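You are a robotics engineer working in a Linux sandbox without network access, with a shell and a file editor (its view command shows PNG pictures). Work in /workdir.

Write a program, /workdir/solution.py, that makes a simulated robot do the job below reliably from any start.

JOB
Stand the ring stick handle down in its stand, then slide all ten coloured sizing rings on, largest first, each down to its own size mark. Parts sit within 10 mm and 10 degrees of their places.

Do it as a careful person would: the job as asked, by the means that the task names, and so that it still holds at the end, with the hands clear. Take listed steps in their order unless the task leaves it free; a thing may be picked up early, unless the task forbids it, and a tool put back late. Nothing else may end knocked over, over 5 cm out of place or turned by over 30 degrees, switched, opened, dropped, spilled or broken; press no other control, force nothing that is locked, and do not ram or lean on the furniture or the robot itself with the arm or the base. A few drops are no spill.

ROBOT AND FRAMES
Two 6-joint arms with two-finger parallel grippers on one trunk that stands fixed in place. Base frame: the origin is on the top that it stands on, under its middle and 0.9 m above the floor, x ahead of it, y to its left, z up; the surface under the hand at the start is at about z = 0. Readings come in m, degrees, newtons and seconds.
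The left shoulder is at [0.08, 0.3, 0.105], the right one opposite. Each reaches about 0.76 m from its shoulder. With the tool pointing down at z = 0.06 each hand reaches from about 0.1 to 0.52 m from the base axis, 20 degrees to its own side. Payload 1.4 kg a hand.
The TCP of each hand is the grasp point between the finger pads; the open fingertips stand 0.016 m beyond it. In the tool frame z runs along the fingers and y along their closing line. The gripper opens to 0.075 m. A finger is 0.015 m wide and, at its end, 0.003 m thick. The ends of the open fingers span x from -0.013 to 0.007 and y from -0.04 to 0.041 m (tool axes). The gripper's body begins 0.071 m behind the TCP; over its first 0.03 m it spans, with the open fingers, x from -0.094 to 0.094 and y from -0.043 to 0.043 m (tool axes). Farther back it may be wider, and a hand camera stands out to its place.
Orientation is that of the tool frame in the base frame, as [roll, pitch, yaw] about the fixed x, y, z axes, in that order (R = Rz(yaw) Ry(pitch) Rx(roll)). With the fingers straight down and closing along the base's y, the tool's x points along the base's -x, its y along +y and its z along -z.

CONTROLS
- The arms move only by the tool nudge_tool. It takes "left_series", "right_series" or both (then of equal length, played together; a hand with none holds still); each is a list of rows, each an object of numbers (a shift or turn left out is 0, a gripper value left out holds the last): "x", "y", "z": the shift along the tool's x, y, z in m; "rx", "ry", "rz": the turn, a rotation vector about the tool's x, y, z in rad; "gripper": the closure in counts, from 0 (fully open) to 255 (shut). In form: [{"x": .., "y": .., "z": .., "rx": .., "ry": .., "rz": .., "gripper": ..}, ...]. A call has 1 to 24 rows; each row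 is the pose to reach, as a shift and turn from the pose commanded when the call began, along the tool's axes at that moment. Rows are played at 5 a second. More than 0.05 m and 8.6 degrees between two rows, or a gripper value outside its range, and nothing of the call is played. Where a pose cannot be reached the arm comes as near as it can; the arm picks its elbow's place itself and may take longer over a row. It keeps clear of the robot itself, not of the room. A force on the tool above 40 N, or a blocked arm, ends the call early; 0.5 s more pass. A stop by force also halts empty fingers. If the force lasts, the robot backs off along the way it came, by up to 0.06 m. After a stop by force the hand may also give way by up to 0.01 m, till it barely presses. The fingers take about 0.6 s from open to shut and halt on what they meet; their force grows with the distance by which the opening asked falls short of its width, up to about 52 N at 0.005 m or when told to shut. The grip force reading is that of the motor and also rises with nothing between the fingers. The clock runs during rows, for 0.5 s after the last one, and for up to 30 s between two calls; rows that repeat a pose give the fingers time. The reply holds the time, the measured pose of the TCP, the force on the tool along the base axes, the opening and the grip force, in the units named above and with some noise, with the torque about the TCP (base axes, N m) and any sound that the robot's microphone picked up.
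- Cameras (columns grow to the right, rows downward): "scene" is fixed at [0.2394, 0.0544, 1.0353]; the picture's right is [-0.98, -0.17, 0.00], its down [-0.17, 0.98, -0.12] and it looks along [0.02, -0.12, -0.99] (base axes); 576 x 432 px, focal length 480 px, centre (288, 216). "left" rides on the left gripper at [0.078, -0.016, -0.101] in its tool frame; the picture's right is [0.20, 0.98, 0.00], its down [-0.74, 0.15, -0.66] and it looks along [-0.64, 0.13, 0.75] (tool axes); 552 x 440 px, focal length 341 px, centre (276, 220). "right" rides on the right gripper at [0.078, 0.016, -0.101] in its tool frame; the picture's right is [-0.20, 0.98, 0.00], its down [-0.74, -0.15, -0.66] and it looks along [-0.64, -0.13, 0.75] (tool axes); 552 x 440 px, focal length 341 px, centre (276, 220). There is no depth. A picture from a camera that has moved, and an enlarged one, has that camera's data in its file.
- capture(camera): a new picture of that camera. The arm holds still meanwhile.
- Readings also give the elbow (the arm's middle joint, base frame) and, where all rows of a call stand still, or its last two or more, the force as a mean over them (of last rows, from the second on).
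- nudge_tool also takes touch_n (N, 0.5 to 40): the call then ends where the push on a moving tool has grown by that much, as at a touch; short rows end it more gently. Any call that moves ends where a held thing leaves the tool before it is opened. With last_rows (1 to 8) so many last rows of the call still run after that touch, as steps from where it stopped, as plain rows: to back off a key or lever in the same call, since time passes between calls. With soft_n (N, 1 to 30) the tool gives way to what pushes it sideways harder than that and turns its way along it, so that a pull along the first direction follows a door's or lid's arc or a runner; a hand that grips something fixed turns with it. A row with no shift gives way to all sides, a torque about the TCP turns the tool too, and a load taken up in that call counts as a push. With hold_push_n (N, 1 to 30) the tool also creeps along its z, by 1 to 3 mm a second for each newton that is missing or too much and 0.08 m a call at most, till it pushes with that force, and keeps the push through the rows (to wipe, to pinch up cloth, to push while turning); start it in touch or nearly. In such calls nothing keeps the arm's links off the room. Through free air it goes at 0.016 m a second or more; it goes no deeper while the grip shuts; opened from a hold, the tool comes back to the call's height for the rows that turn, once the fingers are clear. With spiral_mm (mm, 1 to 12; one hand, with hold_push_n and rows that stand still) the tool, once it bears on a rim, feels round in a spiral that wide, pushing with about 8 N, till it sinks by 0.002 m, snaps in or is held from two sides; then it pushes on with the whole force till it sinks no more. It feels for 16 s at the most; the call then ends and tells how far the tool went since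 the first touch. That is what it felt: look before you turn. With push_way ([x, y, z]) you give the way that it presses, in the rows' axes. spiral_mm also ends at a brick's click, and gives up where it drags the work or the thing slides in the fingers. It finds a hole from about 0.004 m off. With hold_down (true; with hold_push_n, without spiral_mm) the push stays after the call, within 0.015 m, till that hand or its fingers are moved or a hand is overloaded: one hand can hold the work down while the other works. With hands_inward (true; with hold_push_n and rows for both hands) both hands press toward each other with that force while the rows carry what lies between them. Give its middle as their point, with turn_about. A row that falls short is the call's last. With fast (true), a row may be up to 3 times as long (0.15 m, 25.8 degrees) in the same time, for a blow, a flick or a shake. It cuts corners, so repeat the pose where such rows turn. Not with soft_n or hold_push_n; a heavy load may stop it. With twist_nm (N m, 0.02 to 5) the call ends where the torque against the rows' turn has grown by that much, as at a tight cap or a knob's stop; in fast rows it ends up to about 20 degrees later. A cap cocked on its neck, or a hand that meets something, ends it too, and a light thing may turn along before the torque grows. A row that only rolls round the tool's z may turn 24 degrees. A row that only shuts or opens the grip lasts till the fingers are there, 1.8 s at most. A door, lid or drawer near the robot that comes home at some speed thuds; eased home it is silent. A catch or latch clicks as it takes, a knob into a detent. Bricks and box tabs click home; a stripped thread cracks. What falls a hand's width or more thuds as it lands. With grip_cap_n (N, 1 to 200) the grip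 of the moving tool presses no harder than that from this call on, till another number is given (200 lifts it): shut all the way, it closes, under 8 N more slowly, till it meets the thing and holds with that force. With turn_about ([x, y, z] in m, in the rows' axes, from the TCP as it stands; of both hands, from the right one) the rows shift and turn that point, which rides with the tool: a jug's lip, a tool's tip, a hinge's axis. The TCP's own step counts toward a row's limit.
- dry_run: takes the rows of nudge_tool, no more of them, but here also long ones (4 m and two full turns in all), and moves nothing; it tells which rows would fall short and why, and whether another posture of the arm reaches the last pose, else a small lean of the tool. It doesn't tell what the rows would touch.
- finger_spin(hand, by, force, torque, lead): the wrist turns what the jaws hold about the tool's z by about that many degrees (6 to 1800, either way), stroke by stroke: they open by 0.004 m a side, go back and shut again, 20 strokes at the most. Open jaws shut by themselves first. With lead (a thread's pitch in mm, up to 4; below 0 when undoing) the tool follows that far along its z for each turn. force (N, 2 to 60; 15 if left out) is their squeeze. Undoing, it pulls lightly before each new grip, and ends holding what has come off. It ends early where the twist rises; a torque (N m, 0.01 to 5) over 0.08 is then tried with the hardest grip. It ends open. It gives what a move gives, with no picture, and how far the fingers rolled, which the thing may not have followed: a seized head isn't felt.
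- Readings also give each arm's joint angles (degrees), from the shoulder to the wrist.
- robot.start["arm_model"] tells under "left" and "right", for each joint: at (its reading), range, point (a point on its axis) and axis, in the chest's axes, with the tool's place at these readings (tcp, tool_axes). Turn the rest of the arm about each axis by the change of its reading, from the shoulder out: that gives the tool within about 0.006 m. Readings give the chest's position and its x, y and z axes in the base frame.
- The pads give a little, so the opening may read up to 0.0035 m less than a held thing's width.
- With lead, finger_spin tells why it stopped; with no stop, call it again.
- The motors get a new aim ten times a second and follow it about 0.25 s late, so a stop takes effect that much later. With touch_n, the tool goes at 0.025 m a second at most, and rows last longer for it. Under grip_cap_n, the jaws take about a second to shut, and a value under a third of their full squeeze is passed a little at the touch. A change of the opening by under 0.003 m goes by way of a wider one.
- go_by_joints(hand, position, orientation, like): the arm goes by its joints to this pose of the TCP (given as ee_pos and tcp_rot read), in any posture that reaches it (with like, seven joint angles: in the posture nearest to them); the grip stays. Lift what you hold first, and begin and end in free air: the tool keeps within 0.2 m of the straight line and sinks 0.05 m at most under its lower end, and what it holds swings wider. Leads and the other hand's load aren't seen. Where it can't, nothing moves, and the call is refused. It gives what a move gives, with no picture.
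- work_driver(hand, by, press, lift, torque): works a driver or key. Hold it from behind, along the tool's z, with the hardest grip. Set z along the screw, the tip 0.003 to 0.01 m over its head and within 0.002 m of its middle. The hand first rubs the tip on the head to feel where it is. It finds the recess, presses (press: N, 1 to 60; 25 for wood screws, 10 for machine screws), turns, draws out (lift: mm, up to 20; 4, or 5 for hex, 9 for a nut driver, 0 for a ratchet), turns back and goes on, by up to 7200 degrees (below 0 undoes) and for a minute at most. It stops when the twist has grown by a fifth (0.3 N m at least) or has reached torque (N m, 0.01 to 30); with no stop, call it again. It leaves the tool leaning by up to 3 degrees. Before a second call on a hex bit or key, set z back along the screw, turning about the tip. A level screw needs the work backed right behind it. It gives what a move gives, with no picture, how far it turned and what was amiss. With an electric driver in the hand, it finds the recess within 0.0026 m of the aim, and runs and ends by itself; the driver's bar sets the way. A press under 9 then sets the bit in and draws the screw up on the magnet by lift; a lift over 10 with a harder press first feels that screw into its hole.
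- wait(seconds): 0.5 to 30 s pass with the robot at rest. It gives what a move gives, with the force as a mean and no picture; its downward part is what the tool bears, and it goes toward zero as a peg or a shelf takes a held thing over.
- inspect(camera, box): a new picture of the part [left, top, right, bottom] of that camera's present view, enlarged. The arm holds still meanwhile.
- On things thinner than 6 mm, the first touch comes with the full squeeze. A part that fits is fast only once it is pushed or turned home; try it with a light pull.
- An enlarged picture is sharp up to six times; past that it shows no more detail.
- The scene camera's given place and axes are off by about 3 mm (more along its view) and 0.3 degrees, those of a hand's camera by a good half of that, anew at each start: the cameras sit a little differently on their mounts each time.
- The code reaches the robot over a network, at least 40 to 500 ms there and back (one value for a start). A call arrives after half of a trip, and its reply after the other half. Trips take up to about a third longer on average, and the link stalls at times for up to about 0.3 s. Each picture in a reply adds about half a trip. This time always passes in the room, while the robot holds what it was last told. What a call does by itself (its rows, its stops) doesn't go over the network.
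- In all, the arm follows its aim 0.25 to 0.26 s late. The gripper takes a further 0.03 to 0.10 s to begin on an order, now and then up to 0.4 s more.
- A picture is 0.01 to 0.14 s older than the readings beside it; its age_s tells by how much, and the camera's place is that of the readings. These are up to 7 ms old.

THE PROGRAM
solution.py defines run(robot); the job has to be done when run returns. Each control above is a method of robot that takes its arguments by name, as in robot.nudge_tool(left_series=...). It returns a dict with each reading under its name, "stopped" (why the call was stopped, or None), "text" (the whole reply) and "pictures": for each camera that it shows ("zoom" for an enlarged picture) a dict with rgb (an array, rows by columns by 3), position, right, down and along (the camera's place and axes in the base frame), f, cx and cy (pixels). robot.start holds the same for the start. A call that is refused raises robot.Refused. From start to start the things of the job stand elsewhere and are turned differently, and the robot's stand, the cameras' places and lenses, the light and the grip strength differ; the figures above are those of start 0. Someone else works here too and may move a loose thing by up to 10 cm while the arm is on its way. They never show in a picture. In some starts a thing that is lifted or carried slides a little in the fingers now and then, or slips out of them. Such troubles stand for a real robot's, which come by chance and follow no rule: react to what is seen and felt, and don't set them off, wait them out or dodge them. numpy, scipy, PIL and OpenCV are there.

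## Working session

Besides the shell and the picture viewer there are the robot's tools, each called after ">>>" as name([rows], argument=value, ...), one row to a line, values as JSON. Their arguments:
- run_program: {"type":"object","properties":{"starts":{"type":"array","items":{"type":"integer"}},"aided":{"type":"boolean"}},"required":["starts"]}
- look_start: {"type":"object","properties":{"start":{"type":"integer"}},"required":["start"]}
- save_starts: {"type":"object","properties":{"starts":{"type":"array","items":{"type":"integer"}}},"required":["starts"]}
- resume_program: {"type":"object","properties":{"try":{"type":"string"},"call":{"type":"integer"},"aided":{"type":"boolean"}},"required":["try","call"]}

Start 0 reads:
clock: 0.0
left_ee_pos: [0.3987, 0.2934, 0.1104]
left_tcp_rot: [-179.1, -0.5, -179.5]
left_force: [0.9, -0.6, -1.0]
left_torque: [0.0, -0.02, 0.01]
left_width: 0.0752
left_grip_force: 0.0
left_joint angles: [0.5, 25.2, 0.0, 77.1, 78.2, 89.1, 1.0]
left_elbow: [0.1927, 0.2998, 0.3433]
right_ee_pos: [0.3963, -0.2929, 0.1258]
right_tcp_rot: [179.0, -1.5, 179.6]
right_force: [0.5, 1.0, -0.2]
right_torque: [0.0, 0.01, 0.01]
right_width: 0.0748
right_grip_force: 0.0
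right_joint angles: [0.6, 25.9, 0.0, 72.8, 82.8, 89.0, 1.0]
right_elbow: [0.1965, -0.3002, 0.3448]
chest position: [0.0, 0.0002, 0.1049]
chest axes: [[1.0, 0.0, 0.0], [0.0, 1.0, 0.0], [0.0, 0.0, 1.0]]
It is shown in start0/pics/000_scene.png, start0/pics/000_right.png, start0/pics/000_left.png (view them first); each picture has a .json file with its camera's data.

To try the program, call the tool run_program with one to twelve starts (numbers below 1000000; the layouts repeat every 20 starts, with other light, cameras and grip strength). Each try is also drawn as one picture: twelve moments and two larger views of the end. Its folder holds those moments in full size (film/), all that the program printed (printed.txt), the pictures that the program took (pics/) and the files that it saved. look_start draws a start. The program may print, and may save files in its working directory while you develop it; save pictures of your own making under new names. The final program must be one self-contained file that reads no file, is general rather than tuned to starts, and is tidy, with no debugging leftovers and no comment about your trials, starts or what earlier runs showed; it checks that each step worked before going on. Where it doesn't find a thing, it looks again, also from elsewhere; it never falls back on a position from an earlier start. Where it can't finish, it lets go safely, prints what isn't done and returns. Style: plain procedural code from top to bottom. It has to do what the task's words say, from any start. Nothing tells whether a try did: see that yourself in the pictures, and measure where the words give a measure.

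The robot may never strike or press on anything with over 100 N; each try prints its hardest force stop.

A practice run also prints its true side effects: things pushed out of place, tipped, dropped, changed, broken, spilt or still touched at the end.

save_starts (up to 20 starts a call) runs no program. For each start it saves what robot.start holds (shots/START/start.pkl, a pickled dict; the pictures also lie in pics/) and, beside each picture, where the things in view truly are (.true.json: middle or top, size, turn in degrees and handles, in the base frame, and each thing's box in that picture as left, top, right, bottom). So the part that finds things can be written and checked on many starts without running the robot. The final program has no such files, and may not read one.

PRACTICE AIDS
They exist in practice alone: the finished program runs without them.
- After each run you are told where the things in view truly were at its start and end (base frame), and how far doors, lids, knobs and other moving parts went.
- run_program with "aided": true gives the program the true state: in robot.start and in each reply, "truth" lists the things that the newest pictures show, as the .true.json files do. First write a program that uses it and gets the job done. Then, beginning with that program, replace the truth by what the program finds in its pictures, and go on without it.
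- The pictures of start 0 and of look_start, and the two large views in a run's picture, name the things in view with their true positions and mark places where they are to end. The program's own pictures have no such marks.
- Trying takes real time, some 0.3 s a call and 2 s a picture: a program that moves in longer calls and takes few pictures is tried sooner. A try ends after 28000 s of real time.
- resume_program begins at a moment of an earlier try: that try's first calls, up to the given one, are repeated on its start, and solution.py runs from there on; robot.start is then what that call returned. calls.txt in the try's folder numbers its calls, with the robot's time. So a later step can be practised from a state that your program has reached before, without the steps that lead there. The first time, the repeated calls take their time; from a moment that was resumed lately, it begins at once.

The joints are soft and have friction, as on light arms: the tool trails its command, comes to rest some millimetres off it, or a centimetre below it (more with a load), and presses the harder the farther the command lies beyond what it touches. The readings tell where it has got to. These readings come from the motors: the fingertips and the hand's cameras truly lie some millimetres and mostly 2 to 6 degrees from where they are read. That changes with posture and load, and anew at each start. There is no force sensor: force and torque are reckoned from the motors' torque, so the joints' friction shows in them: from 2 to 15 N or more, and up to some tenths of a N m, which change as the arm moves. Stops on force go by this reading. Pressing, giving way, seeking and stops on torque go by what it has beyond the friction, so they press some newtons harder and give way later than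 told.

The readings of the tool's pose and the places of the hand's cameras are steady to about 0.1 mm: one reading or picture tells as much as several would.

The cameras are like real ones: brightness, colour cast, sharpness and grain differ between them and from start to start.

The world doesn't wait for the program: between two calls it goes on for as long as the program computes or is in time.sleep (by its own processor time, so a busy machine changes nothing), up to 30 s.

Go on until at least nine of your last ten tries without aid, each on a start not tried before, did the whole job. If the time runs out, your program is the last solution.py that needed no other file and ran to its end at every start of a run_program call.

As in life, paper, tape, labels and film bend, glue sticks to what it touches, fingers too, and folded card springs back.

```bash
cd /workdir; ls -laR . | head -50; cat start0/pics/*.json; nproc; python3 -V
```

```text
.:
total 16
drwxr-xr-x  4 agent agent 4096 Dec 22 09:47 .
drwxr-xr-x 22 root  root  4096 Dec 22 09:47 ..
drwxr-xr-x  2 agent agent 4096 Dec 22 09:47 pics
drwxr-xr-x  3 agent agent 4096 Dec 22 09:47 start0

./pics:
total 8
drwxr-xr-x 2 agent agent 4096 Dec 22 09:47 .
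drwxr-xr-x 4 agent agent 4096 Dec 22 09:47 ..

./start0:
total 12
drwxr-xr-x 3 agent agent 4096 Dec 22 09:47 .
drwxr-xr-x 4 agent agent 4096 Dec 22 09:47 ..
drwxr-xr-x 2 agent agent 4096 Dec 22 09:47 pics

./start0/pics:
total 916
drwxr-xr-x 2 agent agent   4096 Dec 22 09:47 .
drwxr-xr-x 3 agent agent   4096 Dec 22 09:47 ..
-rw-r--r-- 1 agent agent    197 Jan  1  1970 000_left.json
-rw-r--r-- 1 agent agent 300112 Jan  1  1970 000_left.png
-rw-r--r-- 1 agent agent    198 Jan  1  1970 000_right.json
-rw-r--r-- 1 agent agent 250968 Jan  1  1970 000_right.png
-rw-r--r-- 1 agent agent    198 Jan  1  1970 000_scene.json
-rw-r--r-- 1 agent agent 356745 Jan  1  1970 000_scene.png
{"position": [0.321, 0.2778, 0.212], "right": [-0.2116, 0.9773, -0.0145], "down": [0.7429, 0.1704, 0.6473], "along": [0.6351, 0.1262, -0.7621], "f": 341.0, "cx": 276.0, "cy": 220.0, "age_s": 0.116}{"position": [0.3206, -0.2778, 0.2285], "right": [0.2105, 0.9776, 0.0101], "down": [0.754, -0.169, 0.6348], "along": [0.6222, -0.1259, -0.7727], "f": 341.0, "cx": 276.0, "cy": 220.0, "age_s": 0.129}{"position": [0.2394, 0.0544, 1.0353], "right": [-0.9847, -0.1742, 0.0], "down": [-0.1728, 0.977, -0.1247], "along": [0.0217, -0.1228, -0.9922], "f": 480.3, "cx": 288.0, "cy": 216.0, "age_s": 0.111}2
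Python 3.13.15
```

View /workdir/start0/pics/000_scene.png

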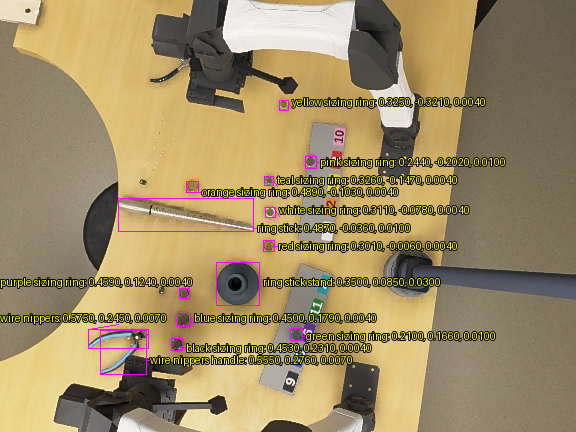

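View /workdir/start0/pics/000_right.png

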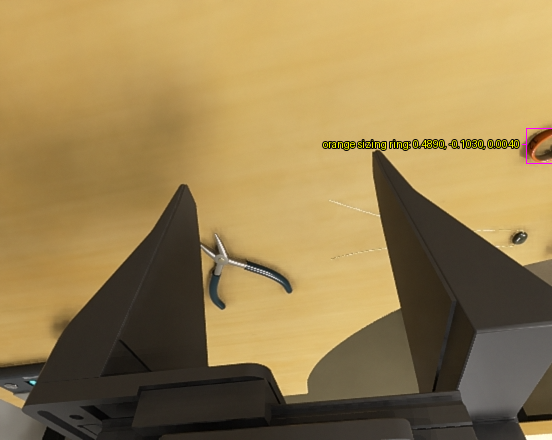

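View /workdir/start0/pics/000_left.png

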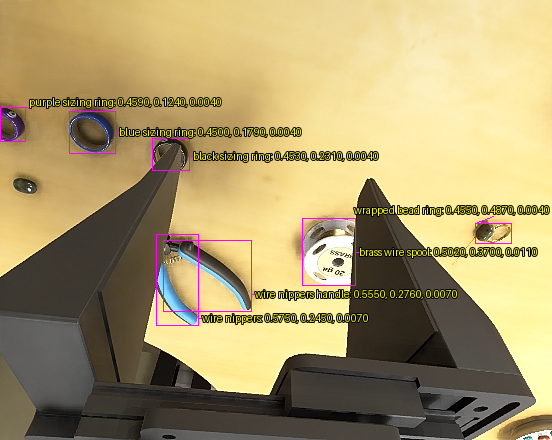

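>>> save_starts(starts=[0,1,2,3,4,5,6,7,8,9,10,11,12,13,14,15,16,17,18,19])

```text
shots/0: start.pkl, pics/000_scene.true.json, pics/000_right.true.json, pics/000_left.true.json
shots/1: start.pkl, pics/000_scene.true.json, pics/000_right.true.json, pics/000_left.true.json
shots/2: start.pkl, pics/000_scene.true.json, pics/000_right.true.json, pics/000_left.true.json
shots/3: start.pkl, pics/000_scene.true.json, pics/000_right.true.json, pics/000_left.true.json
shots/4: start.pkl, pics/000_scene.true.json, pics/000_right.true.json, pics/000_left.true.json
shots/5: start.pkl, pics/000_scene.true.json, pics/000_right.true.json, pics/000_left.true.json
shots/6: start.pkl, pics/000_scene.true.json, pics/000_right.true.json, pics/000_left.true.json
shots/7: start.pkl, pics/000_scene.true.json, pics/000_right.true.json, pics/000_left.true.json
shots/8: start.pkl, pics/000_scene.true.json, pics/000_right.true.json, pics/000_left.true.json
shots/9: start.pkl, pics/000_scene.true.json, pics/000_right.true.json, pics/000_left.true.json
shots/10: start.pkl, pics/000_scene.true.json, pics/000_right.true.json, pics/000_left.true.json
shots/11: start.pkl, pics/000_scene.true.json, pics/000_right.true.json, pics/000_left.true.json
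shots/12: start.pkl, pics/000_scene.true.json, pics/000_right.true.json, pics/000_left.true.json
shots/13: start.pkl, pics/000_scene.true.json, pics/000_right.true.json, pics/000_left.true.json
shots/14: start.pkl, pics/000_scene.true.json, pics/000_right.true.json, pics/000_left.true.json
shots/15: start.pkl, pics/000_scene.true.json, pics/000_right.true.json, pics/000_left.true.json
shots/16: start.pkl, pics/000_scene.true.json, pics/000_right.true.json, pics/000_left.true.json
shots/17: start.pkl, pics/000_scene.true.json, pics/000_right.true.json, pics/000_left.true.json
shots/18: start.pkl, pics/000_scene.true.json, pics/000_right.true.json, pics/000_left.true.json
shots/19: start.pkl, pics/000_scene.true.json, pics/000_right.true.json, pics/000_left.true.json
```

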